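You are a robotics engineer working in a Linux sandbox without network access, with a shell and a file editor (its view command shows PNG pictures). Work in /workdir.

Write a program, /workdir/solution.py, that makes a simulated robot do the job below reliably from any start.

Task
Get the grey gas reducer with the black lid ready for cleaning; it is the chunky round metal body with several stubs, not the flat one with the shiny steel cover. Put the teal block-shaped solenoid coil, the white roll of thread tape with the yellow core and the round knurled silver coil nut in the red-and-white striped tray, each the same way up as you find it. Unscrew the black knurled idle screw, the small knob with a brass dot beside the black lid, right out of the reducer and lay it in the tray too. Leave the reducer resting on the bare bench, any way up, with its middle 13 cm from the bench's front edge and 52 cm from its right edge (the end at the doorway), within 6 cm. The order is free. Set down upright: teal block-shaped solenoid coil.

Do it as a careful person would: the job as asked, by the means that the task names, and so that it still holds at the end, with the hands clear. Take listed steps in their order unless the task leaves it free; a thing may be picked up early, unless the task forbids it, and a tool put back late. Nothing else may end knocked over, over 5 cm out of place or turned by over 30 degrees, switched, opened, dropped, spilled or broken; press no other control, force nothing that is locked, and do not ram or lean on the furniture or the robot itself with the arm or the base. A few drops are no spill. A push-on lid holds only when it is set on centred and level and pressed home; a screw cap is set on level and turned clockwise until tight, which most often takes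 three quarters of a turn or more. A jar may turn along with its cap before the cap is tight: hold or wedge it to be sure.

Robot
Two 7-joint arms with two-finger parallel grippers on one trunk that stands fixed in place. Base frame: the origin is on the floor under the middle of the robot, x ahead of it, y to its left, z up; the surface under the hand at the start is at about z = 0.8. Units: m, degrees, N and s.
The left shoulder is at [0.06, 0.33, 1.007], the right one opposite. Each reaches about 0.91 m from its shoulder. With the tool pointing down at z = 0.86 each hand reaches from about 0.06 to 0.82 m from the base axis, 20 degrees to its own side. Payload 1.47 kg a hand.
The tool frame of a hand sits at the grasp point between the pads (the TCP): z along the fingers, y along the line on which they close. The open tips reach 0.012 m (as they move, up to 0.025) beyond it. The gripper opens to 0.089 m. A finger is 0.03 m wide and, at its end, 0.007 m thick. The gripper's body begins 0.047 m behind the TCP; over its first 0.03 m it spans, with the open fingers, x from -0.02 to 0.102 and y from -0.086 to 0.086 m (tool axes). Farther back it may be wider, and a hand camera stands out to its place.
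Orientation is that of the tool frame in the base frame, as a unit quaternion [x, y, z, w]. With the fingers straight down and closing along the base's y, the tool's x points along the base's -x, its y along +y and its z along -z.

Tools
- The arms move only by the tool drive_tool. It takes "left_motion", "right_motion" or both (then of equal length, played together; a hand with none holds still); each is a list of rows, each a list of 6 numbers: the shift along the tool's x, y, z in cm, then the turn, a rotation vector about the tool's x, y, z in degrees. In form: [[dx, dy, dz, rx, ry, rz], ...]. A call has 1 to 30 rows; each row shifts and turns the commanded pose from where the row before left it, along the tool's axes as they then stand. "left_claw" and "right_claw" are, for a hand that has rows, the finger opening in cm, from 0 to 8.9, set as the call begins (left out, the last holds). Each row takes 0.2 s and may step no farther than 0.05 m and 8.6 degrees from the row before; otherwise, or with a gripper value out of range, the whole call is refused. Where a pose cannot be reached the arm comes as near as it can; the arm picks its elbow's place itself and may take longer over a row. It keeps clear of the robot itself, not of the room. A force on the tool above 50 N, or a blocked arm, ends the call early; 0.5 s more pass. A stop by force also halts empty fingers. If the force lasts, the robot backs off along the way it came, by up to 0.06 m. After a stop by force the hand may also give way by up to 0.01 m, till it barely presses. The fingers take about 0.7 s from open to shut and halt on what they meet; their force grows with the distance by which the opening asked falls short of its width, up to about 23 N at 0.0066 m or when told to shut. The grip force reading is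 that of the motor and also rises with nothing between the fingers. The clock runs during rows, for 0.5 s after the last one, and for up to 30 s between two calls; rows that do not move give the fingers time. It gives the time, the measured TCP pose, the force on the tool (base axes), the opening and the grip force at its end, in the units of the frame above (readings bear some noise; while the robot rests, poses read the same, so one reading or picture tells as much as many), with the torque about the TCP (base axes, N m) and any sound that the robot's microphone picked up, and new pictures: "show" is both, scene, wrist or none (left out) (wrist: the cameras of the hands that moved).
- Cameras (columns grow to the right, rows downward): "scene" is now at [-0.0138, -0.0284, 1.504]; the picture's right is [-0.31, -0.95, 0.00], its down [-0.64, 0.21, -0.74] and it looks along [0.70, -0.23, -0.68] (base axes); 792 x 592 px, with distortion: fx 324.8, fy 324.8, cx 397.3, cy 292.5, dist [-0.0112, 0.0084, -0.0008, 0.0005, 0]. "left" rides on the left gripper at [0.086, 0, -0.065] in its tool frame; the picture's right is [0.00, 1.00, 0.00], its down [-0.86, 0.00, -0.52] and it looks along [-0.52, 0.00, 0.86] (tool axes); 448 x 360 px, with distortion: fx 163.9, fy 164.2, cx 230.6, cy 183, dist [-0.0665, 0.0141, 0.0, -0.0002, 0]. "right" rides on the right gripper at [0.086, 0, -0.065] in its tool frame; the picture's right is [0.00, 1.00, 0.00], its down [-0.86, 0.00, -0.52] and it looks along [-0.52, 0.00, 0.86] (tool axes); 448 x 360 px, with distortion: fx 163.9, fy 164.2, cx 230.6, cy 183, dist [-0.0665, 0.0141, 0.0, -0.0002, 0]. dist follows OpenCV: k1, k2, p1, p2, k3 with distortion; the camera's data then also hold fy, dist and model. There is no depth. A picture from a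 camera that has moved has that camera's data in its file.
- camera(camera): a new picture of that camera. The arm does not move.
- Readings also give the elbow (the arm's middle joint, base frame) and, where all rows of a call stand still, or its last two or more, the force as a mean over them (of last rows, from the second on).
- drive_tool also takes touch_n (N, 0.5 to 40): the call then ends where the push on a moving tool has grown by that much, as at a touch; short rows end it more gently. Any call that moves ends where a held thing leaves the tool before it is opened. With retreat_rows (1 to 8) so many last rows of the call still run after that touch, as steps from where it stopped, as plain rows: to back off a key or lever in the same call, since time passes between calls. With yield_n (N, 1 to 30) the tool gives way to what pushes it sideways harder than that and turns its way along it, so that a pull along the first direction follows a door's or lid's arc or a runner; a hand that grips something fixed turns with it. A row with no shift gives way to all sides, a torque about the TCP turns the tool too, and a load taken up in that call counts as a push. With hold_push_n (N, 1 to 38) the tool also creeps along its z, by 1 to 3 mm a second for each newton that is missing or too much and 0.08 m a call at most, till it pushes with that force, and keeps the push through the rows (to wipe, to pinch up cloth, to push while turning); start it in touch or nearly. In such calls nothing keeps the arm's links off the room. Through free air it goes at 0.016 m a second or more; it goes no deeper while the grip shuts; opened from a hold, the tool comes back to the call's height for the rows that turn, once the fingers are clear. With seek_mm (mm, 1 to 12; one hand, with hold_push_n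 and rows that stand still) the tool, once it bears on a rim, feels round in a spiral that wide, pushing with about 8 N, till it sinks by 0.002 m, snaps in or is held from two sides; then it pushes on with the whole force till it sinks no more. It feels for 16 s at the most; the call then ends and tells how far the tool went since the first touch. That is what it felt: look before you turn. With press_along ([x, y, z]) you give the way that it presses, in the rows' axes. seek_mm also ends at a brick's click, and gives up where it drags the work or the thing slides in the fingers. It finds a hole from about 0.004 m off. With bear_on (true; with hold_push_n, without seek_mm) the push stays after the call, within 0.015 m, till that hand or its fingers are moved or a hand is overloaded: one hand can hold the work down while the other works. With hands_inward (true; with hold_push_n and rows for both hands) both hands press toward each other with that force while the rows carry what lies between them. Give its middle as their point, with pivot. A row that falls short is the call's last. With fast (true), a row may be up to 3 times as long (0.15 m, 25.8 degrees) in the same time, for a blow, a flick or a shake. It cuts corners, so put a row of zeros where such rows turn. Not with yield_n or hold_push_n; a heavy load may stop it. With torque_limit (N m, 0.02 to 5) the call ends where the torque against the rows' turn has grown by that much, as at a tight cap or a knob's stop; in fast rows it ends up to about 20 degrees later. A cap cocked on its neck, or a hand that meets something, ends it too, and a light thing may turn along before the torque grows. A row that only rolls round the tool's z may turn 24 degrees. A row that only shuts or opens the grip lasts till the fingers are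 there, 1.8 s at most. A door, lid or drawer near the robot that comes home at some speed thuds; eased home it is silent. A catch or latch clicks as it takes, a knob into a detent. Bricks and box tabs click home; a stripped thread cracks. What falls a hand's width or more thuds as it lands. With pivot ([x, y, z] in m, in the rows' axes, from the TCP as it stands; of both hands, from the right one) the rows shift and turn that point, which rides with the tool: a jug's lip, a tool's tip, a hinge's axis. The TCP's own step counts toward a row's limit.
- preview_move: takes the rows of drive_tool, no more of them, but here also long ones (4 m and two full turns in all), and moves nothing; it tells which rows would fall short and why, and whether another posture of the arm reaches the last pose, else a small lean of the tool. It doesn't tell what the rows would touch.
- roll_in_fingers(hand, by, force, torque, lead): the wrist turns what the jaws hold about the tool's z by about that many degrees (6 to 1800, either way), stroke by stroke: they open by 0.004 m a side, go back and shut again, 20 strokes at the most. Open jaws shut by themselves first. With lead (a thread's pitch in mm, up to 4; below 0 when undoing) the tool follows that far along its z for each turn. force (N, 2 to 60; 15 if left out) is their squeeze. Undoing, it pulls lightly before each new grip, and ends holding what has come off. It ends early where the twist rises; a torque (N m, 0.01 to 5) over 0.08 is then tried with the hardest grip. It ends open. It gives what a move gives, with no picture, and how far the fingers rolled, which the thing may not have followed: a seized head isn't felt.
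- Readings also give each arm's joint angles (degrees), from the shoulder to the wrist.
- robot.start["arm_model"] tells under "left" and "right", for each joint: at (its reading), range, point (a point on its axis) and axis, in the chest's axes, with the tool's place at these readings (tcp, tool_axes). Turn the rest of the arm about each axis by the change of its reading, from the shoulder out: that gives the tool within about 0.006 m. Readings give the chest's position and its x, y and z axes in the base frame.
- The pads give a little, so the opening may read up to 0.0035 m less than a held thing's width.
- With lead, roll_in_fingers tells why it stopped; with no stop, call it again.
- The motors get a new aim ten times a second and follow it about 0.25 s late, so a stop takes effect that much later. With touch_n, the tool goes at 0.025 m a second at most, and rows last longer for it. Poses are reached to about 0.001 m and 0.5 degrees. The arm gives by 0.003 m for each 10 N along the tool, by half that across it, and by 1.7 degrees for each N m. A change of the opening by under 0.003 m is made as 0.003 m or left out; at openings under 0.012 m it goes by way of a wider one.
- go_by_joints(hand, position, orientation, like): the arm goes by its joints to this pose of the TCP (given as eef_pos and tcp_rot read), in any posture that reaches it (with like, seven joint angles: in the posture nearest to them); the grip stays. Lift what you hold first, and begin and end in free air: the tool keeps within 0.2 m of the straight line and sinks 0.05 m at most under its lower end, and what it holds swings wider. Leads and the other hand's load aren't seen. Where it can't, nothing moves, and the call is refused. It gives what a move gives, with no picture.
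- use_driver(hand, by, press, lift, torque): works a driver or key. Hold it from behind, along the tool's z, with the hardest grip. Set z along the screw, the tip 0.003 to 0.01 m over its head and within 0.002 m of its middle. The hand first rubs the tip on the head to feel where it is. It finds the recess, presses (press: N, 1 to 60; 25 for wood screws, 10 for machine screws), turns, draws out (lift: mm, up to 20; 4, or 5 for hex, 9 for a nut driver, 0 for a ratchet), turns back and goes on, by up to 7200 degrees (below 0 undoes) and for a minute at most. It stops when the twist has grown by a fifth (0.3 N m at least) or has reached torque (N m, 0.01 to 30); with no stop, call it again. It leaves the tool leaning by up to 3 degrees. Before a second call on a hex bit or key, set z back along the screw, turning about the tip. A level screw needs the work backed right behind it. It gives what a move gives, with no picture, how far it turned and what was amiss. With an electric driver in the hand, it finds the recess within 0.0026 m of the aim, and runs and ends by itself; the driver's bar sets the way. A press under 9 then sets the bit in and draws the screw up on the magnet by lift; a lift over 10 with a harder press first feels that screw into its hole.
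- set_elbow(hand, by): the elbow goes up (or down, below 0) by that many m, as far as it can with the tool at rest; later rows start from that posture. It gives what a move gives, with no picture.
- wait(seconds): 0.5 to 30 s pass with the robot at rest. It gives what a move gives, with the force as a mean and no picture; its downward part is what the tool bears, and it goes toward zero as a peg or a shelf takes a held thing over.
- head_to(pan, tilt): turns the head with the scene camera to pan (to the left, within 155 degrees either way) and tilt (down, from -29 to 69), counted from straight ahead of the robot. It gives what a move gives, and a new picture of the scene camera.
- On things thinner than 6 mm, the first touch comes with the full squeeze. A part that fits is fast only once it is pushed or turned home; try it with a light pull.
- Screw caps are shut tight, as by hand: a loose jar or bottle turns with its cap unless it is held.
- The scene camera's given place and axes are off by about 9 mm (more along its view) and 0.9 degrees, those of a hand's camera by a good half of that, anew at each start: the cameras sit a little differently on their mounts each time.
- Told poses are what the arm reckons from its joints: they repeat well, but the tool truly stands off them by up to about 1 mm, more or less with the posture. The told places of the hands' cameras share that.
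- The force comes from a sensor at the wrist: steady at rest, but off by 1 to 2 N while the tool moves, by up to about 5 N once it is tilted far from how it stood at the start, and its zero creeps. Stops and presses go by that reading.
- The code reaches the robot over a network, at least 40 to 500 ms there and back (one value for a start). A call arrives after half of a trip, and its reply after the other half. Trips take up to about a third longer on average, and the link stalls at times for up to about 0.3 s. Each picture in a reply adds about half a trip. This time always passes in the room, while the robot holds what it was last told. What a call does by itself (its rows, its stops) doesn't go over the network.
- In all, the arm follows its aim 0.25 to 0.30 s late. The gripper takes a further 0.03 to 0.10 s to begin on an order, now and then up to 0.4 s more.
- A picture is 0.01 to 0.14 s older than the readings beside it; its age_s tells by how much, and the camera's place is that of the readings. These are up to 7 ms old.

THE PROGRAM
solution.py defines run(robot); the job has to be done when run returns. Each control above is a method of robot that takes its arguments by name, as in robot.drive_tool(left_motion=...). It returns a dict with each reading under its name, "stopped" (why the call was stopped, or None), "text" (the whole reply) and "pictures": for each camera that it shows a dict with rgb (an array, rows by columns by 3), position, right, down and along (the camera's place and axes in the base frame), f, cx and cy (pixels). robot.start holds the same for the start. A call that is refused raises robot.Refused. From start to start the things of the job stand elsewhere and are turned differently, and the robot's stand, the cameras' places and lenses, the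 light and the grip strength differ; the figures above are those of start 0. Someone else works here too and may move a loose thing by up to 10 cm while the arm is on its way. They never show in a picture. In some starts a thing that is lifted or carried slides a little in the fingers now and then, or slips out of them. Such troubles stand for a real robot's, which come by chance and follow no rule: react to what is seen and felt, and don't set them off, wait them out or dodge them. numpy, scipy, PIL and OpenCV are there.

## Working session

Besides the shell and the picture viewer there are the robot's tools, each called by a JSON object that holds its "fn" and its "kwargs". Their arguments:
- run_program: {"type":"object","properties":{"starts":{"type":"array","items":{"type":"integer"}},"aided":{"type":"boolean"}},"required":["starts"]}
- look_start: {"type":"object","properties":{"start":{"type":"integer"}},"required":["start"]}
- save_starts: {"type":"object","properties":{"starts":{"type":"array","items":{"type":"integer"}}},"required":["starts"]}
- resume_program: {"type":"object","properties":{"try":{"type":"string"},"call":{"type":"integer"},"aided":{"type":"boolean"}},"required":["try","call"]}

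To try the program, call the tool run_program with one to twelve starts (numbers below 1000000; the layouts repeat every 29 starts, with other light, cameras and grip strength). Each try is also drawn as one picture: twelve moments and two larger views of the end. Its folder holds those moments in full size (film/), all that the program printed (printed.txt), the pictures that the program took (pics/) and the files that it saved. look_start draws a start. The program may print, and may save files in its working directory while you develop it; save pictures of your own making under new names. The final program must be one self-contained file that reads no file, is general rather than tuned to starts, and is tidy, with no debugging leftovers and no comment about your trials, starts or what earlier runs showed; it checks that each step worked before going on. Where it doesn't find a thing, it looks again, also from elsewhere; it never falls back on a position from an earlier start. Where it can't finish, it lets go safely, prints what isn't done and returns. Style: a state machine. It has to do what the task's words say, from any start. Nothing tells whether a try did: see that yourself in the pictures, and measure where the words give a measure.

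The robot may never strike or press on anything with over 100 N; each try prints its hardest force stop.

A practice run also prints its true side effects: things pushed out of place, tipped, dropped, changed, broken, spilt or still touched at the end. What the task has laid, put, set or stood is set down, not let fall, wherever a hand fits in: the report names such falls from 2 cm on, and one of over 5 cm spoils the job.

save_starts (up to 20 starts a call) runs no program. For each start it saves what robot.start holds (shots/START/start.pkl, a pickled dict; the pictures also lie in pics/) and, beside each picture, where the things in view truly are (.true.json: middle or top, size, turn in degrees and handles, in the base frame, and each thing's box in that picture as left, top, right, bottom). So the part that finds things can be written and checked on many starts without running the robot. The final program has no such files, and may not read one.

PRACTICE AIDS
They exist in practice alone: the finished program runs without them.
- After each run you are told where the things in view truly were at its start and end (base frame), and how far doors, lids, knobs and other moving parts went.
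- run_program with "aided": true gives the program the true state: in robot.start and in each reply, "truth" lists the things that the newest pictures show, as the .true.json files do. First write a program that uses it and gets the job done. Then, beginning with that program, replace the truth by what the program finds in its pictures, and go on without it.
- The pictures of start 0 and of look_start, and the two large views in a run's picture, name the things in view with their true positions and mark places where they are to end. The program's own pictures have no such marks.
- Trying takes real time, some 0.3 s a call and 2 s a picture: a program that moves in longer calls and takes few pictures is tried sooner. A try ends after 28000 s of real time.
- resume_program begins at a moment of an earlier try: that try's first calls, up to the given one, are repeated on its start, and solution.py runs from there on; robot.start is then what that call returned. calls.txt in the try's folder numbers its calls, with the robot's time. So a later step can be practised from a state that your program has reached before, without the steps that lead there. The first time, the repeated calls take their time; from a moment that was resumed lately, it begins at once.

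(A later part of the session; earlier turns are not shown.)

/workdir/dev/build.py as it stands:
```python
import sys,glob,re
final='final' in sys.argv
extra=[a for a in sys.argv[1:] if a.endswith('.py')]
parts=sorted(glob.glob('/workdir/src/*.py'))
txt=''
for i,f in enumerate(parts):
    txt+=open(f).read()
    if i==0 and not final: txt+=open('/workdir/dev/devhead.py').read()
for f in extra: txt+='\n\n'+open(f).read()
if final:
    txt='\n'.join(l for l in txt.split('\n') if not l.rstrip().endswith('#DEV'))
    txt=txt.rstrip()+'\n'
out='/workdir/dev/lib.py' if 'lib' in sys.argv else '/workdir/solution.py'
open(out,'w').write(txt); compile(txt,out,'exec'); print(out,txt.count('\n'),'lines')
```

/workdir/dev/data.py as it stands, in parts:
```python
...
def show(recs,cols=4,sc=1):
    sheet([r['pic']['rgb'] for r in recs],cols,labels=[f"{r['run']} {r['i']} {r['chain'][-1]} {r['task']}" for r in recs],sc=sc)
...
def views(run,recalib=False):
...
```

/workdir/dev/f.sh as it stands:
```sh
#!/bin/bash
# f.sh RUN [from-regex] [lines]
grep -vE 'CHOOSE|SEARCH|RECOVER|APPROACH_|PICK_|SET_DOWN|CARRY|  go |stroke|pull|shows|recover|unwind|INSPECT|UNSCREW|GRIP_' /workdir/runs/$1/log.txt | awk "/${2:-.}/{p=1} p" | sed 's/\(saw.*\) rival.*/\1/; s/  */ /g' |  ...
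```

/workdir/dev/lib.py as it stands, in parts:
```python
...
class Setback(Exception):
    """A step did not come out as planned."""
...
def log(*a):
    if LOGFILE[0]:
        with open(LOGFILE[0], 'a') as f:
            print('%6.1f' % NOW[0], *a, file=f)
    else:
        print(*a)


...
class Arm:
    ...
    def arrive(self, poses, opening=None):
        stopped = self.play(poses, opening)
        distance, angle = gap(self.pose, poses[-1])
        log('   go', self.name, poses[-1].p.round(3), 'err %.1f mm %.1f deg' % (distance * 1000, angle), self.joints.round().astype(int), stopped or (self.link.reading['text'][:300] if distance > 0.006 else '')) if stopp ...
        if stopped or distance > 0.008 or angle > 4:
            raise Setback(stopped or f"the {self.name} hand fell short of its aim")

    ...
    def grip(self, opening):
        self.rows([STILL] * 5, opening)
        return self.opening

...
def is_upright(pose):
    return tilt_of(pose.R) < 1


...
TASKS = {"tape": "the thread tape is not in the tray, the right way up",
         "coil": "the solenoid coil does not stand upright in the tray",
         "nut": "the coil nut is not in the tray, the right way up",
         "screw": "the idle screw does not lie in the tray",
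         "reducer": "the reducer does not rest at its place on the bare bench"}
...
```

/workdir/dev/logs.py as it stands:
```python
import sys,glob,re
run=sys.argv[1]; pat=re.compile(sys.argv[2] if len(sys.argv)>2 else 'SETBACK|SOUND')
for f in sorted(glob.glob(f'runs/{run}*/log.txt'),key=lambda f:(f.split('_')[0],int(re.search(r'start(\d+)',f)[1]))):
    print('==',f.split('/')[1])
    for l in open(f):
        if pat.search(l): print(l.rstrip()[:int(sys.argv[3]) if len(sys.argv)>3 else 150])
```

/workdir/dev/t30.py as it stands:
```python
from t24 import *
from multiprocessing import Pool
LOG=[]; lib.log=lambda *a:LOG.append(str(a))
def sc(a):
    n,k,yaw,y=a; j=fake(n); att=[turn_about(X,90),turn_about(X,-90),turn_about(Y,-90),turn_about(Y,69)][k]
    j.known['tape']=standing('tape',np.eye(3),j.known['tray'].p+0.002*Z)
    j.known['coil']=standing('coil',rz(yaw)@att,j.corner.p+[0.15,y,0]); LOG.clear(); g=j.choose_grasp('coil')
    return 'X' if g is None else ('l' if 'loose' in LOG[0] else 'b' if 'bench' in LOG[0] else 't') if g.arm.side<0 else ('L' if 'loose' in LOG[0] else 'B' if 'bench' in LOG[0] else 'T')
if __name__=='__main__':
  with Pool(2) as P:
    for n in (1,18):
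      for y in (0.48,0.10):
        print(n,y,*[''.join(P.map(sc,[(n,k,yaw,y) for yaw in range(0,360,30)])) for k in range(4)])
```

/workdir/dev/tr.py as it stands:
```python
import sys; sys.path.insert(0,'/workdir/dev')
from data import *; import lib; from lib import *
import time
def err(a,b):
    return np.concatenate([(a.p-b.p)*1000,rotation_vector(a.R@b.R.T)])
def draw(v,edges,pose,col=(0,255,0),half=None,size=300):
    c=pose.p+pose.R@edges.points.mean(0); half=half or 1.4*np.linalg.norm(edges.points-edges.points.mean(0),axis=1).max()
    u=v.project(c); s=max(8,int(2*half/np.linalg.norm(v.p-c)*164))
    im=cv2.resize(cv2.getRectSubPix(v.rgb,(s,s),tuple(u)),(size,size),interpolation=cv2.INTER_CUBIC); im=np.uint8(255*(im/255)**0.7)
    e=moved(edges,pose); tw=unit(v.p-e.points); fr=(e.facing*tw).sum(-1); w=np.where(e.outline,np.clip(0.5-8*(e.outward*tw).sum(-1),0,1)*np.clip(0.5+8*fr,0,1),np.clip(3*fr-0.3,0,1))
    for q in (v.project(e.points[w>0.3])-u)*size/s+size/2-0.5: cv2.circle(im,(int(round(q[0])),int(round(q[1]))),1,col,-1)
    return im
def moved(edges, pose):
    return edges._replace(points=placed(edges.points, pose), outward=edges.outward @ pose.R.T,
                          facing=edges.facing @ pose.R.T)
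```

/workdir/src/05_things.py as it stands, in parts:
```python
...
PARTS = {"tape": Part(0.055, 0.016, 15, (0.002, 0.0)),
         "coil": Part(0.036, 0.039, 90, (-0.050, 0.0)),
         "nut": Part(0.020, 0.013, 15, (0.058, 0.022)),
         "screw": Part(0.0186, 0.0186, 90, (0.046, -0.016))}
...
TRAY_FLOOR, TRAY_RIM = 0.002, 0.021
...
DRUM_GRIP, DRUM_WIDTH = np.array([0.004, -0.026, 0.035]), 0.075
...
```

```bash
cd /workdir; dev/f.sh 024_start22 'INJECT coil' 100
```

```text
 127.2 INJECT coil -0.002
 129.5 ~ coil [0.595, -0.103, 0.825] -125.0 0 -> [0.607, -0.119, 0.825] -114.0 0
 129.5 SETBACK stopped in row 7 (right hand): the held thing left the tool; the commanded pose is now the measured one
 147.8 saw coil 4 views 0.74/248 err [ 0.1 1.1 -0.1] yaw -0.3 tilt 1/0
 147.8 plan right [ 0.602 -0.116 0.84 ] heading -24 lean 15 w 0.036 open 0.056 
 159.0 saw coil 1 views 0.66/63 err [-0.4 1.2 -0.1] yaw -0.6 tilt 0/0 
 160.4 saw coil 1 views 0.66/63 err [-0.4 1.2 -0.1] yaw -0.8 tilt 0/0 
 166.6 width 0.036 [ 0.01 -0.27 0.28]
 166.6 carry foot 0.833 heading -90 slot [-50. 0. 21.]
 172.2 ~ coil [0.607, -0.118, 0.825] -115.0 0 -> [0.412, -0.223, 0.825] -178.0 1
 172.2 ~ tape [0.414, -0.168, 0.812] -165.0 0 -> [0.352, -0.171, 0.812] -180.0 0
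 172.2 ~ tray [0.41, -0.17, 0.81] -90.0 0 -> [0.348, -0.172, 0.81] -105.0 0
 174.5 ~ coil [0.412, -0.223, 0.825] -178.0 1 -> [0.41, -0.2, 0.877] 176.0 22
 178.4 ~ coil [0.41, -0.2, 0.877] 176.0 22 -> [0.44, -0.177, 0.876] -104.0 27
 182.3 ~ coil [0.44, -0.177, 0.876] -104.0 27 -> [0.424, -0.144, 0.876] -24.0 27
 186.2 ~ coil [0.424, -0.144, 0.876] -24.0 27 -> [0.389, -0.154, 0.876] 56.0 27
 186.2 saw tray 4 views 0.66/205 err [ 0.8 -0.4 -1.5] yaw 0.1 tilt 0/0 
 186.2 carry foot 0.833 heading -105 slot [-50. 0. 21.]
 194.2 ~ coil [0.389, -0.154, 0.876] 56.0 27 -> [0.369, -0.179, 0.84] -44.0 1
 194.2 SETBACK stopped in row 26 (right hand): the held thing left the tool; the commanded pose is now the measured one
 216.9 missed coil 4 views rival 0.41/49 at [ 0.374 -0.174 0.841] truth [0.368, -0.177, 0.84]
 243.3 missed coil 4 views rival 0.37/41 at [ 0.372 -0.174 0.842] truth [0.368, -0.177, 0.84]
 243.3 POSTPONE coil
 273.1 saw coil 8 views 0.63/116 err [ 0.2 -0. 0.2] yaw 167.9 tilt 89/1
 273.1 plan right [ 0.656 -0.16 0.831] heading -75 lean 0 w 0.021 open 0.041 
 291.6 saw nut 1 views 0.71/42 err [ 0.3 0.6 -0.6] yaw 0.0 tilt 0/0 
 293.2 saw nut 1 views 0.71/42 err [ 0. 0.6 -0.6] yaw 0.0 tilt 0/0 
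 298.7 ~ nut [0.655, -0.16, 0.811] -90.0 0 -> [0.655, -0.16, 0.812] -75.0 1
 298.7 width 0.0192 [-0.05 0.25 0.2 ]
 298.7 carry foot 0.833 heading -105 slot [58. 14. 8.]
 298.7 INJECT nut 0.01
 303.3 ~ nut [0.655, -0.16, 0.812] -75.0 1 -> [0.424, -0.124, 0.841] -97.0 0
 305.2 ~ nut [0.424, -0.124, 0.841] -97.0 0 -> [0.454, -0.124, 0.806] -58.0 180
 307.4 SETBACK injected drop
 323.9 saw nut 4 views 0.74/165 err [0.6 1. 0. ] yaw 0.0 tilt 0/180
 323.9 plan right [ 0.462 -0.125 0.827] heading -15 lean 0 w 0.021 open 0.041 
 331.6 saw nut 1 views 0.72/43 err [0.5 0.6 0. ] yaw 0.0 tilt 0/180 
 333.2 saw nut 1 views 0.72/43 err [0.2 0.6 0. ] yaw 0.0 tilt 0/180 
 338.7 ~ nut [0.454, -0.124, 0.806] -58.0 180 -> [0.451, -0.123, 0.807] -75.0 179
 338.7 width 0.0192 [-0.07 0.05 0.41]
 338.7 carry foot 0.841 heading -105 slot [62. 14. 8.]
 345.1 ~ nut [0.451, -0.123, 0.807] -75.0 179 -> [0.35, -0.105, 0.848] -165.0 179
 349.0 ~ nut [0.35, -0.105, 0.848] -165.0 179 -> [0.35, -0.105, 0.81] -165.0 179
 349.0 down True [0.1 0.1 2. ] [0. 0.4 0.5] 0.0192
 352.6 saw nut 1 views 0.70/35 err [ 0.7 2.5 -2. ] yaw 0.0 tilt 0/180 
 352.6 plan right [ 0.367 -0.178 0.858] heading -135 lean 29 w 0.036 open 0.056 
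 357.1 missed coil 1 views rival 0.31/29 at [ 0.373 -0.171 0.84 ] truth [0.368, -0.177, 0.84]
 371.8 saw coil 4 views 0.49/54 err [-0.4 0.6 -0.6] yaw -86.9 tilt 172/1
 371.8 plan right [ 0.366 -0.167 0.86 ] heading -45 lean 0 w 0.039 open 0.059 bench loose
 390.8 saw coil 1 views 0.32/12 err [ 1.9 -1.8 -0.6] yaw -87.7 tilt 172/1 
 392.2 saw coil 1 views 0.32/13 err [-2.7 3.2 -0.6] yaw -89.9 tilt 172/1 
 396.0 early 11.0 [-0.3 0.5 0.8]
 398.9 width 0.0405 [-0.05 0.19 2.14]
 398.9 carry bench foot 0.833 heading -48 slot [216. -29. 22.]
 404.0 ~ coil [0.369, -0.177, 0.84] -47.0 1 -> [0.429, 0.023, 0.854] -47.0 1
 407.5 ~ coil [0.429, 0.023, 0.854] -47.0 1 -> [0.43, 0.022, 0.82] -47.0 1
 407.5 down True [ 0.2 -0.4 -3.5] [0. 0.1 0.2] 0.0405
 411.2 missed coil 1 views rival 0.34/13 at [0.433 0.028 0.822] truth [0.43, 0.022, 0.82]
 424.9 saw coil 4 views 0.72/241 err [ 0.1 0.4 -0.7] yaw 0.0 tilt 1/0
 424.9 plan right [0.44 0.032 0.837] heading 43 lean 0 w 0.036 open 0.056 
 435.9 saw coil 1 views 0.64/61 err [0.5 0.7 0. ] yaw 0.5 tilt 0/0 
 437.4 saw coil 1 views 0.59/57 err [0.3 0.7 0. ] yaw 0.5 tilt 0/0 
 443.4 width 0.036 [-0.33 -0.09 0.03]
 443.4 carry foot 0.833 heading 75 slot [-50. 0. 21.]
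 448.5 ~ coil [0.43, 0.022, 0.82] -47.0 0 -> [0.332, -0.225, 0.852] -16.0 0
 451.8 ~ coil [0.332, -0.225, 0.852] -16.0 0 -> [0.333, -0.225, 0.824] -15.0 0
 451.8 down True [0.8 0.7 1.8] [-0.2 0.2 -0.1] 0.036
 455.5 saw coil 1 views 0.59/56 err [ 0.1 -1. -2. ] yaw 0.4 tilt 0/0 
 473.3 saw tray 4 views 0.67/271 err [ 3.1 -0. -0.5] yaw -0.4 tilt 0/0 
 473.3 saw tape 4 views 0.74/176 err [ 1.1 0.3 -0.4] yaw 0.0 tilt 1/0 
 473.3 saw coil 4 views 0.64/214 err [ 0.5 0.3 -0.9] yaw 0.4 tilt 1/0 
 473.3 saw nut 4 views 0.74/135 err [ 1. 1.2 -0.5] yaw 0.0 tilt 0/180 
 473.3 FINISH coil
```

```bash
cd /workdir; python3 - <<'E'
import sys; sys.path.insert(0,'dev'); from sub import sub
sub('40','''GRIP_BAND = 0.026  # a taller part is taken by so much of its top: if it slips, it falls clear and is not dragged
NARROW_BAND = 0.011  # or by so much, where the tray's wall is in the way
''','''# By how much of its top a tall part is taken: as a rule, where the tray's wall is in the way, and to stand it up.
GRIP_BAND, NARROW_BAND, WIDE_BAND = 0.020, 0.011, 0.032
''')
sub('40','''    depth = np.full(len(aside), band / 2)
    for top in (Z, up):
        slope = top @ R
        corners = 0.015 * abs(slope[0]) + aside * slope[0] + ((width + play) / 2 + 0.007) * abs(slope[1])
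        depth = np.minimum(depth, (((middle - points) @ top).max() - 0.002 - corners) / -slope[2])
''','''    depth = np.full(len(aside), 0.013)
    for top, deepest in ((Z, np.inf), (up, band / 2)):
        slope, height = top @ R, ((middle - points) @ top).max()
        corners = 0.015 * abs(slope[0]) + aside * slope[0] + ((width + play) / 2 + 0.007) * abs(slope[1])
        depth = np.minimum(depth, (min(height - 0.002, deepest) - corners) / -slope[2])
''')
sub('40','''    bands = (GRIP_BAND, NARROW_BAND) if PARTS[name].height > GRIP_BAND else (GRIP_BAND,)
    for heading, tilt in itertools.product(range(0, 360, 15 if loose else PARTS[name].step),
                                           (0, 15, 30, 45) if loose or is_upright(pose) else range(-20, 75, 10)):
''','''    as_it_is, tall = loose or is_upright(pose), PARTS[name].height > GRIP_BAND
    bands = (GRIP_BAND, NARROW_BAND if as_it_is else WIDE_BAND) if tall else (GRIP_BAND,)
    for heading, tilt in itertools.product(range(0, 360, 15 if loose else PARTS[name].step),
                                           (0, 15, 30, 45) if as_it_is else range(-20, 75, 10)):
''')
sub('40','''    step, turn, lowest = (0.012, 3.0, 0.015) if hold.name == "reducer" else (0.02, 5.0, 0.028)
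''','''    if hold.name == "reducer":
        step, turn, lowest = 0.012, 3.0, 0.015
    else:  # so high that a part that has slid to the fingers' ends still passes the tray's rim
        step, turn, lowest = 0.02, 5.0, TRAY_RIM - 0.007 + min(PARTS[hold.name].height, GRIP_BAND)
''')
sub('50','min(part.height, GRIP_BAND) + 0.012','min(part.height, 0.026) + 0.012')
sub('50','min(part.height, GRIP_BAND) + 0.006','min(part.height, 0.026) + 0.006')
E
grep -h "down " runs/0{14,15,17,18,22,23,24}*/log.txt | sed 's/\[ */[/' | awk '{gsub(/[][]/,""); printf "%d ", $6}' | tr ' ' '\n' | sort -n | uniq -c | tr '\n' ';'; grep -n "0.026" src/*.py; python3 dev/build.py lib; cd dev; python3 t30.py;  for a in "coil side in" "coil flat moved"; do timeout 280 python3 t26.py $a 2>&1 | tail -6; done
```

```text
      1 -5;      1 -3;      2 -2;      6 -1;     40 0;     33 1;     38 2;      8 3;      7 4;      1 6;      2 7;      1 11;      1 17;      2 23;      2 35;src/05_things.py:22:DRUM_GRIP, DRUM_WIDTH = np.array([0.004, -0.026, 0.035]), 0.075
src/10_arm.py:18:               for z, r in ((tip - 0.004, 0.004), (tip - 0.014, 0.005), (tip - 0.026, 0.007), (tip - 0.040, 0.009))]
src/10_arm.py:19:    spheres += [(0.0, y, -0.067, 0.020) for y in np.linspace(-1, 1, 7) * (half + 0.026)]
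src/50_job.py:283:        arm.go(backed(self.grasp.pose, min(part.height, 0.026) + 0.012), step=0.02)
src/50_job.py:288:        arm.go(backed(tool, min(part.height, 0.026) + 0.006), step=0.02)
/workdir/dev/lib.py 1644 lines
1 0.48 tttTTTTttttT TttttTtttTTT ttTtttTTTTtt tttttttttttt
1 0.1 tttttttttTtt tttTtttttttt Tttttttttttt ttttttTttttt
18 0.48 tttttttttttT tttttTtttttt ttTttttttttt ttttttttTttt
18 0.1 tttttttttTtt TtTTtttttttt Tttttttttttt ttttttTttttt
['coil', 'side', 'in'] 25 / 25 tray/bench/loose [7, 0, 18] left 0 tight 1 widths {0.042: 6, 0.037: 2, 0.039: 3, 0.036: 6, 0.051: 1, 0.04: 3, 0.038: 2, 0.041: 2} t 7.6
['coil', 'flat', 'moved'] 35 / 37 tray/bench/loose [35, 0, 0] left 0 tight 0 widths {0.036: 33, 0.051: 2} t 7.2
   (10, 'FAIL', [0, 4], array([0.242, 0.136, 0.024]), -16, 7.2)
   (21, 'FAIL', [0, 2], array([0.257, 0.107, 0.024]), -79, 6.5)
```

```bash
cd /workdir; sed -i 's/min(part.height, 0.026)/min(part.height, WIDE_BAND)/' src/50_job.py; grep "down " runs/0{14,15,17,18,22,23,24}*/log.txt | sed 's/\[ */[/' | awk '{l=$0; gsub(/[][]/,""); if ($7>9 || $6>9 && NF<11) print l}' | cut -c1-110; python3 dev/build.py
```

```text
runs/014_start2/log.txt: 640.9    down True [5.2 -3.3 23.5] [ 1.7 -2.1 -4.8] 0.0597
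runs/017_start0/log.txt: 107.1    down True [0.5  0.2 11.1] [ 0.6 -0.7 -0.4] 0.036
runs/017_start2/log.txt: 693.1    down True [0.6 -0.4 17.5] [ 1.7 -0.3  0.3] 0.0179
runs/017_start2/log.txt: 823.2    down True [0.4  0.5 23.3] [ 1.5 -0.9  0.2] 0.0179
runs/022_start8/log.txt: 135.0 SETBACK the fingers met something on their way down to the nut
runs/022_start8/log.txt: 166.5 SETBACK the fingers met something on their way down to the nut
runs/023_start23/log.txt: 407.4    down True [-1.6 -0.2 35. ] [ 0.  -0.1  0.7] 0.0218
runs/023_start23/log.txt: 411.7    down True [0.   0.3 35.1] [0.1 0.1 0.6] 0.0218
/workdir/solution.py 1644 lines
```

{"fn": "run_program", "kwargs": {"starts": [29,30,31,32,33,34,35,36,37,38], "aided": true}}

```text
start 29: the program ran to its end; ended at 643 s after 322 calls; force stops 0; side effects: none; picture: runs/025_start29/film.png
truly, at the start (base frame, m): teal solenoid coil middle [0.595, -0.002, 0.825], turned -125.0 degrees; striped card tray top [0.41, -0.07, 0.802], turned -90.0 degrees; thread tape spool middle [0.575, 0.105, 0.813], turned -152.0 degrees; knurled coil nut middle [0.655, -0.06, 0.811], turned -90.0 degrees; black-lidded gas reducer middle [0.733, 0.082, 0.857], turned 168.0 degrees; bench front strip top [0.41, 0.28, 0.8], turned -90.0 degrees; striped card tray middle [0.41, -0.07, 0.81], turned -90.0 degrees; black knurled idle screw middle [0.657, 0.069, 0.912], turned 168.0 degrees; hex key middle [0.575, -0.131, 0.807], turned -88.0 degrees; green screwdriver middle [0.612, -0.216, 0.817], turned -107.0 degrees
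truly, at the end (base frame, m): teal solenoid coil middle [0.412, -0.116, 0.824], turned -180.0 degrees; striped card tray top [0.41, -0.07, 0.802], turned -90.0 degrees; thread tape spool middle [0.412, -0.068, 0.812], turned -152.0 degrees; knurled coil nut middle [0.397, -0.015, 0.81], turned -90.0 degrees; black-lidded gas reducer middle [0.411, 0.171, 0.852], turned -178.0 degrees; bench front strip top [0.41, 0.28, 0.8], turned -90.0 degrees; cotton waste wad middle [0.622, 0.758, 0.82]; floral cloth middle [0.718, 0.428, 0.804], its own corners [[0.534, 0.634, 0.801], [0.549, 0.22, 0.801], [0.893, 0.22, 0.801], [0.877, 0.644, 0.801]], 84% lying open
truly, parts that move: pliers jaw turns from 0 (shut) to 32 (open) degrees: 0 at the start, 0 to 0 on the way, 0 at the end

start 30: the program ran to its end; ended at 708 s after 341 calls; force stops 0; side effects: none; picture: runs/025_start30/film.png
truly, at the start (base frame, m): teal solenoid coil middle [0.645, -0.002, 0.825], turned -125.0 degrees; striped card tray top [0.46, -0.07, 0.802], turned -90.0 degrees; thread tape spool middle [0.62, 0.134, 0.813], turned -114.0 degrees; knurled coil nut middle [0.705, -0.06, 0.811], turned -90.0 degrees; black-lidded gas reducer middle [0.783, 0.082, 0.857], turned 168.0 degrees; bench front strip top [0.46, 0.28, 0.8], turned -90.0 degrees; striped card tray middle [0.46, -0.07, 0.81], turned -90.0 degrees; black knurled idle screw middle [0.707, 0.069, 0.912], turned 168.0 degrees; hex key middle [0.625, -0.131, 0.807], turned -88.0 degrees
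truly, at the end (base frame, m): teal solenoid coil middle [0.463, -0.119, 0.824], turned -180.0 degrees; striped card tray top [0.46, -0.07, 0.802], turned -90.0 degrees; thread tape spool middle [0.461, -0.076, 0.812], turned -58.0 degrees; knurled coil nut middle [0.448, -0.013, 0.81], turned -89.0 degrees; black-lidded gas reducer middle [0.472, 0.159, 0.852], turned 172.0 degrees; bench front strip top [0.46, 0.28, 0.8], turned -90.0 degrees; cotton waste wad middle [0.672, 0.758, 0.82]
truly, parts that move: pliers jaw turns from 0 (shut) to 32 (open) degrees: 0 at the start, 0 to 0 on the way, 0 at the end

start 31: the program ran to its end; ended at 794 s after 363 calls; force stops 0; side effects: none; picture: runs/025_start31/film.png
truly, at the start (base frame, m): teal solenoid coil middle [0.595, -0.052, 0.825], turned -125.0 degrees; striped card tray top [0.41, -0.12, 0.802], turned -90.0 degrees; thread tape spool middle [0.572, 0.027, 0.813], turned 75.0 degrees; knurled coil nut middle [0.655, -0.11, 0.811], turned -90.0 degrees; black-lidded gas reducer middle [0.733, 0.032, 0.857], turned 168.0 degrees; bench front strip top [0.41, 0.23, 0.8], turned -90.0 degrees; black knurled idle screw middle [0.657, 0.019, 0.912], turned 168.0 degrees; striped card tray middle [0.41, -0.12, 0.81], turned -90.0 degrees; hex key middle [0.575, -0.181, 0.807], turned -88.0 degrees
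truly, at the end (base frame, m): teal solenoid coil middle [0.412, -0.169, 0.824], turned -180.0 degrees; striped card tray top [0.41, -0.12, 0.802], turned -90.0 degrees; thread tape spool middle [0.413, -0.119, 0.812], turned 90.0 degrees; knurled coil nut middle [0.394, -0.063, 0.81], turned -98.0 degrees; black-lidded gas reducer middle [0.417, 0.113, 0.852], turned 173.0 degrees; bench front strip top [0.41, 0.23, 0.8], turned -90.0 degrees; cotton waste wad middle [0.622, 0.708, 0.82]
truly, parts that move: pliers jaw turns from 0 (shut) to 32 (open) degrees: 0 at the start, 0 to 0 on the way, 0 at the end

start 32: the program ran to its end; ended at 687 s after 324 calls; force stops 0; side effects: none; picture: runs/025_start32/film.png
truly, at the start (base frame, m): teal solenoid coil middle [0.645, -0.052, 0.825], turned -125.0 degrees; striped card tray top [0.46, -0.12, 0.802], turned -90.0 degrees; thread tape spool middle [0.627, 0.063, 0.813], turned 78.0 degrees; knurled coil nut middle [0.705, -0.11, 0.811], turned -90.0 degrees; black-lidded gas reducer middle [0.783, 0.032, 0.857], turned 168.0 degrees; bench front strip top [0.46, 0.23, 0.8], turned -90.0 degrees; striped card tray middle [0.46, -0.12, 0.81], turned -90.0 degrees; hex key middle [0.625, -0.181, 0.807], turned -88.0 degrees; black knurled idle screw middle [0.707, 0.019, 0.912], turned 168.0 degrees
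truly, at the end (base frame, m): teal solenoid coil middle [0.461, -0.165, 0.824], turned 180.0 degrees; striped card tray top [0.46, -0.12, 0.802], turned -90.0 degrees; thread tape spool middle [0.461, -0.122, 0.812], turned 82.0 degrees; knurled coil nut middle [0.449, -0.063, 0.81], turned -104.0 degrees; black-lidded gas reducer middle [0.464, 0.119, 0.852], turned -178.0 degrees; bench front strip top [0.46, 0.23, 0.8], turned -90.0 degrees; cotton waste wad middle [0.672, 0.708, 0.82]
truly, parts that move: pliers jaw turns from 0 (shut) to 32 (open) degrees: 0 at the start, 0 to 0 on the way, 0 at the end

start 33: the program ran to its end; ended at 759 s after 367 calls; force stops 0; side effects: none; picture: runs/025_start33/film.png
truly, at the start (base frame, m): teal solenoid coil middle [0.595, -0.052, 0.825], turned -125.0 degrees; striped card tray top [0.41, -0.12, 0.802], turned -90.0 degrees; thread tape spool middle [0.567, 0.086, 0.813], turned 172.0 degrees; knurled coil nut middle [0.655, -0.11, 0.811], turned -90.0 degrees; black-lidded gas reducer middle [0.733, 0.032, 0.857], turned 168.0 degrees; bench front strip top [0.41, 0.23, 0.8], turned -90.0 degrees; striped card tray middle [0.41, -0.12, 0.81], turned -90.0 degrees; black knurled idle screw middle [0.657, 0.019, 0.912], turned 168.0 degrees; hex key middle [0.575, -0.181, 0.807], turned -88.0 degrees; green screwdriver middle [0.612, -0.266, 0.817], turned -107.0 degrees
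truly, at the end (base frame, m): teal solenoid coil middle [0.412, -0.166, 0.824], turned 180.0 degrees; striped card tray top [0.41, -0.12, 0.802], turned -90.0 degrees; thread tape spool middle [0.412, -0.119, 0.812], turned -176.0 degrees; knurled coil nut middle [0.397, -0.062, 0.81], turned 14.0 degrees; black-lidded gas reducer middle [0.41, 0.12, 0.852], turned -178.0 degrees; bench front strip top [0.41, 0.23, 0.8], turned -90.0 degrees; cotton waste wad middle [0.622, 0.708, 0.82]
truly, parts that move: pliers jaw turns from 0 (shut) to 32 (open) degrees: 0 at the start, 0 to 0 on the way, 0 at the end

start 34: the program ran to its end; ended at 630 s after 319 calls; force stops 0; side effects: none; picture: runs/025_start34/film.png
truly, at the start (base frame, m): teal solenoid coil middle [0.595, -0.102, 0.825], turned -125.0 degrees; striped card tray top [0.41, -0.17, 0.802], turned -90.0 degrees; thread tape spool middle [0.571, 0.049, 0.813], turned -84.0 degrees; knurled coil nut middle [0.655, -0.16, 0.811], turned -90.0 degrees; black-lidded gas reducer middle [0.733, -0.018, 0.857], turned 168.0 degrees; bench front strip top [0.41, 0.18, 0.8], turned -90.0 degrees; striped card tray middle [0.41, -0.17, 0.81], turned -90.0 degrees; black knurled idle screw middle [0.657, -0.031, 0.912], turned 168.0 degrees; hex key middle [0.575, -0.231, 0.807], turned -88.0 degrees; green screwdriver middle [0.612, -0.316, 0.817], turned -107.0 degrees
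truly, at the end (base frame, m): teal solenoid coil middle [0.412, -0.215, 0.824], turned 180.0 degrees; striped card tray top [0.41, -0.17, 0.802], turned -90.0 degrees; thread tape spool middle [0.411, -0.168, 0.812], turned -53.0 degrees; knurled coil nut middle [0.398, -0.112, 0.81], turned -104.0 degrees; black-lidded gas reducer middle [0.423, 0.062, 0.852], turned 170.0 degrees; bench front strip top [0.41, 0.18, 0.8], turned -90.0 degrees; cotton waste wad middle [0.622, 0.658, 0.82]
truly, parts that move: pliers jaw turns from 0 (shut) to 32 (open) degrees: 0 at the start, 0 to 0 on the way, 0 at the end

start 35: the program ran to its end; ended at 585 s after 318 calls; force stops 0; side effects: none; picture: runs/025_start35/film.png
truly, at the start (base frame, m): teal solenoid coil middle [0.545, -0.102, 0.825], turned -125.0 degrees; striped card tray top [0.36, -0.17, 0.802], turned -90.0 degrees; thread tape spool middle [0.524, 0.076, 0.813], turned 95.0 degrees; knurled coil nut middle [0.605, -0.16, 0.811], turned -90.0 degrees; black-lidded gas reducer middle [0.683, -0.018, 0.857], turned 168.0 degrees; bench front strip top [0.36, 0.18, 0.8], turned -90.0 degrees; striped card tray middle [0.36, -0.17, 0.81], turned -90.0 degrees; black knurled idle screw middle [0.607, -0.031, 0.912], turned 168.0 degrees; hex key middle [0.525, -0.231, 0.807], turned -88.0 degrees; green screwdriver middle [0.562, -0.316, 0.817], turned -107.0 degrees; 19 mm spanner middle [0.655, -0.288, 0.809], turned -87.0 degrees
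truly, at the end (base frame, m): teal solenoid coil middle [0.365, -0.218, 0.824], turned 180.0 degrees; striped card tray top [0.36, -0.17, 0.802], turned -90.0 degrees; thread tape spool middle [0.365, -0.167, 0.812], turned 76.0 degrees; knurled coil nut middle [0.351, -0.11, 0.81], turned -91.0 degrees; black-lidded gas reducer middle [0.364, 0.073, 0.852], turned -177.0 degrees; bench front strip top [0.36, 0.18, 0.8], turned -90.0 degrees; cotton waste wad middle [0.572, 0.658, 0.82]; probe rod middle [0.734, 0.675, 0.806], slid to -0.0 (shut -0.085, open 0.0); blue jar lid middle [0.705, -0.412, 0.813], turned -90.0 degrees
truly, parts that move: probe rod slides from -85 (shut) to 0 (open) mm: -0 at the start, -0 to -0 on the way, -0 at the end; pliers jaw turns from 0 (shut) to 32 (open) degrees: 0 at the start, 0 to 0 on the way, 0 at the end

start 36: the program ran to its end; ended at 638 s after 340 calls; force stops 0; side effects: none; picture: runs/025_start36/film.png
truly, at the start (base frame, m): teal solenoid coil middle [0.595, -0.052, 0.825], turned -125.0 degrees; striped card tray top [0.41, -0.12, 0.802], turned -90.0 degrees; thread tape spool middle [0.57, 0.122, 0.813], turned -63.0 degrees; knurled coil nut middle [0.655, -0.11, 0.811], turned -90.0 degrees; black-lidded gas reducer middle [0.733, 0.032, 0.857], turned 168.0 degrees; bench front strip top [0.41, 0.23, 0.8], turned -90.0 degrees; striped card tray middle [0.41, -0.12, 0.81], turned -90.0 degrees; hex key middle [0.575, -0.181, 0.807], turned -88.0 degrees; black knurled idle screw middle [0.657, 0.019, 0.912], turned 168.0 degrees; green screwdriver middle [0.612, -0.266, 0.817], turned -107.0 degrees
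truly, at the end (base frame, m): teal solenoid coil middle [0.412, -0.168, 0.824], turned 180.0 degrees; striped card tray top [0.41, -0.12, 0.802], turned -90.0 degrees; thread tape spool middle [0.412, -0.119, 0.812], turned -62.0 degrees; knurled coil nut middle [0.399, -0.061, 0.81], turned -160.0 degrees; black-lidded gas reducer middle [0.422, 0.104, 0.852], turned 170.0 degrees; bench front strip top [0.41, 0.23, 0.8], turned -90.0 degrees; cotton waste wad middle [0.622, 0.708, 0.82]
truly, parts that move: pliers jaw turns from 0 (shut) to 32 (open) degrees: 0 at the start, 0 to 0 on the way, 0 at the end

start 37: the program ran to its end; ended at 661 s after 333 calls; force stops 0; side effects: none; picture: runs/025_start37/film.png
truly, at the start (base frame, m): teal solenoid coil middle [0.595, -0.052, 0.825], turned -125.0 degrees; striped card tray top [0.41, -0.12, 0.802], turned -90.0 degrees; thread tape spool middle [0.57, 0.055, 0.813], turned -15.0 degrees; knurled coil nut middle [0.655, -0.11, 0.811], turned -90.0 degrees; black-lidded gas reducer middle [0.733, 0.032, 0.857], turned 168.0 degrees; bench front strip top [0.41, 0.23, 0.8], turned -90.0 degrees; striped card tray middle [0.41, -0.12, 0.81], turned -90.0 degrees; black knurled idle screw middle [0.657, 0.019, 0.912], turned 168.0 degrees; hex key middle [0.575, -0.181, 0.807], turned -88.0 degrees; green screwdriver middle [0.612, -0.266, 0.817], turned -107.0 degrees
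truly, at the end (base frame, m): teal solenoid coil middle [0.414, -0.17, 0.824], turned -90.0 degrees; striped card tray top [0.41, -0.12, 0.802], turned -90.0 degrees; thread tape spool middle [0.412, -0.121, 0.812], turned -20.0 degrees; knurled coil nut middle [0.4, -0.064, 0.81], turned -88.0 degrees; black-lidded gas reducer middle [0.412, 0.125, 0.852], turned -177.0 degrees; bench front strip top [0.41, 0.23, 0.8], turned -90.0 degrees; cotton waste wad middle [0.622, 0.708, 0.82]
truly, parts that move: pliers jaw turns from 0 (shut) to 32 (open) degrees: 0 at the start, 0 to 0 on the way, 0 at the end

start 38: the program ran to its end; ended at 598 s after 321 calls; force stops 0; side effects: none; picture: runs/025_start38/film.png
truly, at the start (base frame, m): teal solenoid coil middle [0.545, -0.052, 0.825], turned -125.0 degrees; striped card tray top [0.36, -0.12, 0.802], turned -90.0 degrees; thread tape spool middle [0.531, 0.036, 0.813], turned 76.0 degrees; knurled coil nut middle [0.605, -0.11, 0.811], turned -90.0 degrees; black-lidded gas reducer middle [0.683, 0.032, 0.857], turned 168.0 degrees; bench front strip top [0.36, 0.23, 0.8], turned -90.0 degrees; striped card tray middle [0.36, -0.12, 0.81], turned -90.0 degrees; black knurled idle screw middle [0.607, 0.019, 0.912], turned 168.0 degrees; hex key middle [0.525, -0.181, 0.807], turned -88.0 degrees; green screwdriver middle [0.562, -0.266, 0.817], turned -107.0 degrees; 19 mm spanner middle [0.655, -0.238, 0.809], turned -87.0 degrees
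truly, at the end (base frame, m): teal solenoid coil middle [0.364, -0.164, 0.824], turned 179.0 degrees; striped card tray top [0.36, -0.12, 0.802], turned -90.0 degrees; thread tape spool middle [0.362, -0.121, 0.812], turned 78.0 degrees; knurled coil nut middle [0.351, -0.062, 0.81], turned -91.0 degrees; black-lidded gas reducer middle [0.365, 0.123, 0.852], turned -177.0 degrees; bench front strip top [0.36, 0.23, 0.8], turned -90.0 degrees; cotton waste wad middle [0.572, 0.708, 0.82]; floral cloth middle [0.668, 0.378, 0.804], its own corners [[0.484, 0.584, 0.801], [0.499, 0.17, 0.801], [0.843, 0.17, 0.801], [0.827, 0.594, 0.801]], 84% lying open; probe rod middle [0.734, 0.725, 0.806], slid to -0.0 (shut -0.085, open 0.0)
truly, parts that move: probe rod slides from -85 (shut) to 0 (open) mm: -0 at the start, -0 to -0 on the way, -0 at the end; pliers jaw turns from 0 (shut) to 32 (open) degrees: 0 at the start, 0 to 0 on the way, 0 at the end
```

```bash
cd /workdir; python3 dev/logs.py 025 'SETBACK|SOUND|POSTPONE|BAD|missed|early|INSPECT' 140 | grep -v INSPECT; for d in runs/025*; do grep "~ screw" $d/log.txt | tail -1 | sed 's/.*->//' | tr '\n' ' '; grep "saw screw" $d/log.txt | tail -1 | cut -c10-80; done; dev/f.sh 025_start30 'short' 12;  dev/f.sh 025_start36 'short' 12
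```

```text
== 025_start29
== 025_start30
  65.0 SETBACK stopped in row 19 (right hand): the held thing left the tool; the commanded pose is now the measured one
 637.7 SETBACK the reducer has slipped out
== 025_start31
 580.9 SETBACK stopped in row 18 (right hand): the held thing left the tool; the commanded pose is now the measured one
 619.3    saw screw 1 views 0.57/30 BAD err [-3.5  0.7  3. ] yaw 0.0 tilt 0/90
 629.1 SETBACK stopped in row 12 (right hand): the held thing left the tool; the commanded pose is now the measured one
 658.2    saw screw 1 views 0.58/31 BAD err [-3.1  2.5  2.7] yaw 0.0 tilt 0/90 rival 0.43/23 at [ 0.496 -0.035  0.812]
 660.3    saw screw 1 views 0.57/30 BAD err [-4.5  1.6  2.7] yaw 0.0 tilt 0/90
 718.6 SETBACK the reducer has slipped out
== 025_start32
== 025_start33
 110.2    missed nut 1 views rival 0.03/2 at [ 0.648 -0.118  0.81 ] truth [0.715, -0.079, 0.811]
 555.6 SETBACK stopped in row 22 (right hand): the held thing left the tool; the commanded pose is now the measured one
 619.1 SETBACK stopped in row 24 (right hand): the held thing left the tool; the commanded pose is now the measured one
== 025_start34
 561.8 SETBACK the reducer has slipped out
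== 025_start35
== 025_start36
 108.1 SETBACK stopped in row 16 (right hand): the held thing left the tool; the commanded pose is now the measured one
 571.7 SETBACK the reducer has slipped out
== 025_start37
  82.2    missed coil 1 views rival 0.02/2 at [ 0.6   -0.061  0.825] truth [0.646, -0.032, 0.825]
 572.5    saw reducer 1 views 0.58/39 BAD err [4.6 0.2 0.1] yaw -1.9 tilt 61/61
 600.0    saw reducer 1 views 0.53/36 BAD err [5.5 1.8 0.3] yaw -2.6 tilt 61/61
== 025_start38
 [0.429, -0.014, 0.813] -91.0 90  saw screw 4 views 0.62/122 err [-1.6 -0.6  0.2] yaw 0.0 tilt 0/90 riva
 [0.482, -0.023, 0.813] -91.0 90  saw screw 4 views 0.69/135 err [-1.9 -0.5  0.6] yaw 0.0 tilt 0/90 riva
 [0.432, -0.062, 0.813] 0.0 90  saw screw 4 views 0.61/121 err [-0.9  0.3  0.7] yaw 0.0 tilt 0/90 riva
 [0.483, -0.072, 0.813] -91.0 90  saw screw 4 views 0.63/125 err [-0.8 -0.8 -0.1] yaw 0.0 tilt 0/90 
 [0.443, -0.064, 0.813] -95.0 90  saw screw 4 views 0.63/124 err [-1.6 -0.2 -1.9] yaw 0.0 tilt 0/90 riva
 [0.432, -0.12, 0.813] -91.0 90  saw screw 4 views 0.62/122 err [-0.5 -1.2 -0.1] yaw 0.0 tilt 0/90 
 [0.385, -0.113, 0.813] -89.0 90  saw screw 4 views 0.61/120 err [-0.9 -1.5 -2. ] yaw 0.0 tilt 0/90 riva
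 [0.435, -0.069, 0.813] -90.0 90  saw screw 4 views 0.63/124 err [-0.6  0.3 -1. ] yaw 0.0 tilt 0/90 
 [0.434, -0.073, 0.813] -91.0 90  saw screw 4 views 0.62/121 err [-0.1 -0.5 -1.1] yaw 0.0 tilt 0/90 
 [0.386, -0.07, 0.813] -91.0 90  saw screw 4 views 0.65/128 err [ 0.1 -0.3  0.1] yaw 0.0 tilt 0/90 riva
 625.7 short 0.5 0.3 [ 1.9 -0.4 -2.4] [ -8.3 81.4 70. 54.5 -15.4 37.7 -158.8]
 628.1 width 0.0749 [ 3.11 -0.03 -2.09]
 628.1 carry bench foot 0.820 heading -177 slot [243. 1. 52.]
 636.2 ~ reducer [0.781, 0.082, 0.858] 168.0 61 -> [0.498, 0.168, 0.865] 173.0 52
 637.7 ~ reducer [0.498, 0.168, 0.865] 173.0 52 -> [0.468, 0.177, 0.865] 174.0 51
 637.7 SETBACK the reducer has slipped out
 639.8 ~ reducer [0.468, 0.177, 0.865] 174.0 51 -> [0.468, 0.169, 0.857] 173.0 57
 642.1 ~ reducer [0.468, 0.169, 0.857] 173.0 57 -> [0.472, 0.159, 0.852] 172.0 61
 665.3 saw reducer 3 views 0.72/182 err [-0.9 -1.3 -0.1] yaw 0.3 tilt 60/61
 676.5 saw reducer 3 views 0.76/170 err [-0.8 -0.7 -0.3] yaw 0.3 tilt 61/61 
 700.0 saw tray 4 views 0.67/266 err [ 2.3 -0.8 -0.4] yaw 0.0 tilt 0/0 
 700.0 saw tape 4 views 0.78/184 err [-0. -0.9 -0.2] yaw 0.0 tilt 1/0 
 560.6 short 0.3 0.3 [ 0.4 -0.3 -0.6] [ -26.3 77.4 73.2 80.8 -18.7 31.1 -156.5]
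 562.5 width 0.0748 [ 0.75 -0.4 -0.57]
 562.5 carry bench foot 0.820 heading -177 slot [243. 1. 52.]
 570.4 ~ reducer [0.73, 0.032, 0.858] 169.0 61 -> [0.453, 0.117, 0.87] 174.0 48
 571.7 ~ reducer [0.453, 0.117, 0.87] 174.0 48 -> [0.419, 0.127, 0.87] 176.0 48
 571.7 SETBACK the reducer has slipped out
 573.6 ~ reducer [0.419, 0.127, 0.87] 176.0 48 -> [0.421, 0.117, 0.86] 173.0 55
 575.7 ~ reducer [0.421, 0.117, 0.86] 173.0 55 -> [0.422, 0.104, 0.852] 170.0 61
 598.6 saw reducer 3 views 0.70/175 err [-0.4 0.5 -0.6] yaw 0.1 tilt 60/61
 608.9 saw reducer 3 views 0.74/162 err [ 0.1 0.5 -0.2] yaw 0.1 tilt 61/61 
 630.5 saw tray 4 views 0.66/266 err [ 3.1 0.2 -0.1] yaw 0.1 tilt 0/0 
 630.5 saw tape 4 views 0.75/177 err [ 0.7 0.3 -0.1] yaw 0.0 tilt 0/0 
```

```bash
cd /workdir; for s in 30 31 34 36; do grep -A2 "reducer has slipped" runs/025_start$s/log.txt | grep recover; done; grep -h "reducer has slipped\|left the tool" runs/0{14,15,17,18,22}*/log.txt | cut -c1-80 | sed 's/.*SETBACK//' | sed 's/row [0-9]*//' | sort | uniq -c; tail -45 runs/025_start36/calls.txt | grep -n "drive" | head -8 | cut -c1-220; cd dev; python3 - <<'E'
from tr import *
r=views('025_start36'); k=[x for x in r if x['task']=='reducer'][:9]; show(k[2:6],4)
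E
```

```text
 637.7    recover [0.4589 0.1509 0.9123] 0.062 [ 4.8 -1.6 -2.1] None
 718.6    recover [0.405  0.1036 0.9115] 0.0624 [ 3.3 -0.2 -3. ] None
 561.8    recover [0.4094 0.052  0.9142] 0.0613 [ 3.4 -1.  -8.9] None
 571.7    recover [0.4104 0.1027 0.9136] 0.0656 [ 3.5 -1.  -6.8] None
      1   76.4    go right [ 0.41  -0.176  0.876] err 104.1 mm 59.6 deg [ 13   2  12 136
      1   83.1    go right [ 0.462 -0.174  0.877] err 195.3 mm 48.6 deg [ 39  30  -8  97
      1   83.1    recover [ 0.6267 -0.0692  0.877 ] 0.0257 [-0.2  0.1 -0.2] stopped in r
      1  508.7    go right [ 0.482 -0.068  0.864] err 78.1 mm 98.5 deg [ 20  26  15 100 
      1  508.7    recover [ 0.5586 -0.057   0.8709] 0.0095 [-0.3 -0.1 -0.1] stopped in r
      1  515.6    go right [ 0.424 -0.081  0.89 ] err 100.2 mm 41.8 deg [ -62   51   84 
      1  599.8    go right [0.413 0.102 0.911] err 137.4 mm 15.1 deg [ -41   69   79  11
      4  stopped in  (right hand): the held thing left the tool; the
      1  stopped in  (right hand): the held thing left the tool; the 
2:297 538.7 s drive_tool
3:298 540.6 s drive_tool
4:299 542.3 s drive_tool
6:301 546.6 s drive_tool
8:303 549.7 s drive_tool
10:305 551.4 s drive_tool
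12:307 553.5 s drive_tool
14:309 554.9 s drive_tool
   calib 649 1055 [-3.67  1.35  5.1   0.12  0.65  0.07]
```

View /workdir/dev/m.png

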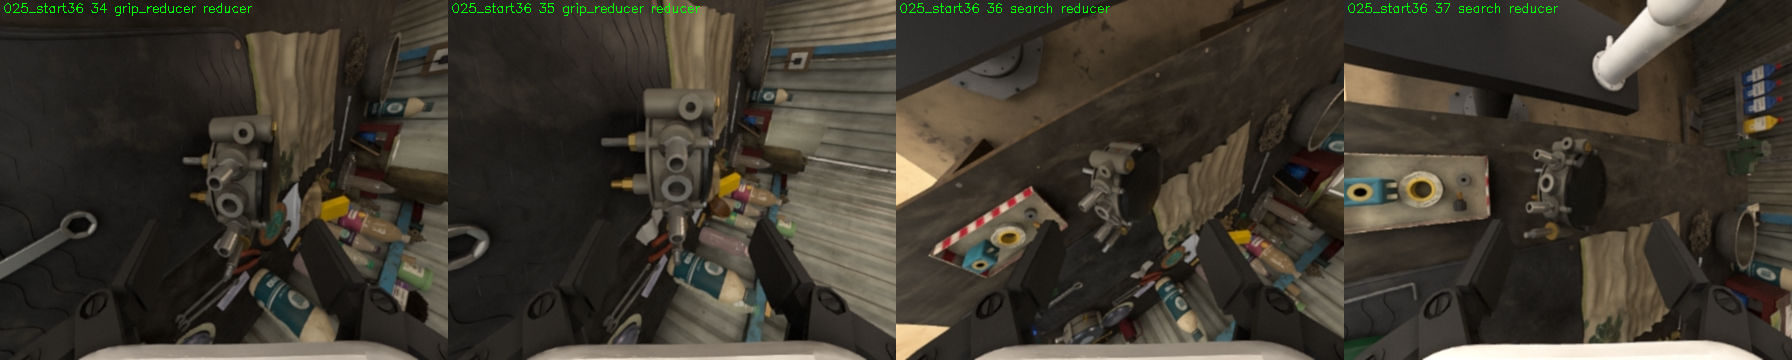

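```bash
cd /workdir; python3 - <<'E'
import sys; sys.path.insert(0,'dev'); from sub import sub
sub('50','width = arm.grip(0.05)','width = arm.grip(DRUM_WIDTH - 0.009)')
E
cat > dev/e23.py <<'E'
import random as _random
_n = [0]
def dev_carry(job, way):
    _n[0] += 1
    if _n[0] > 3:
        return
    rng = _random.Random(hash((round(float(job.link.robot.start['right_eef_pos'][0]), 4), _n[0])))
    k = max(4, int(len(way) * rng.uniform(0.3, 0.55)))
    job.arm.arrive(way[:k])
    log('   INJECT', k, len(way))
    job.arm.grip(0.085)
    job.link.reading['stopped'] = 'the held thing left the tool'
    raise Setback('injected drop')
del TASKS['screw'], TASKS['nut']
E
python3 dev/build.py dev/e23.py
```

```text
/workdir/solution.py 1660 lines
```

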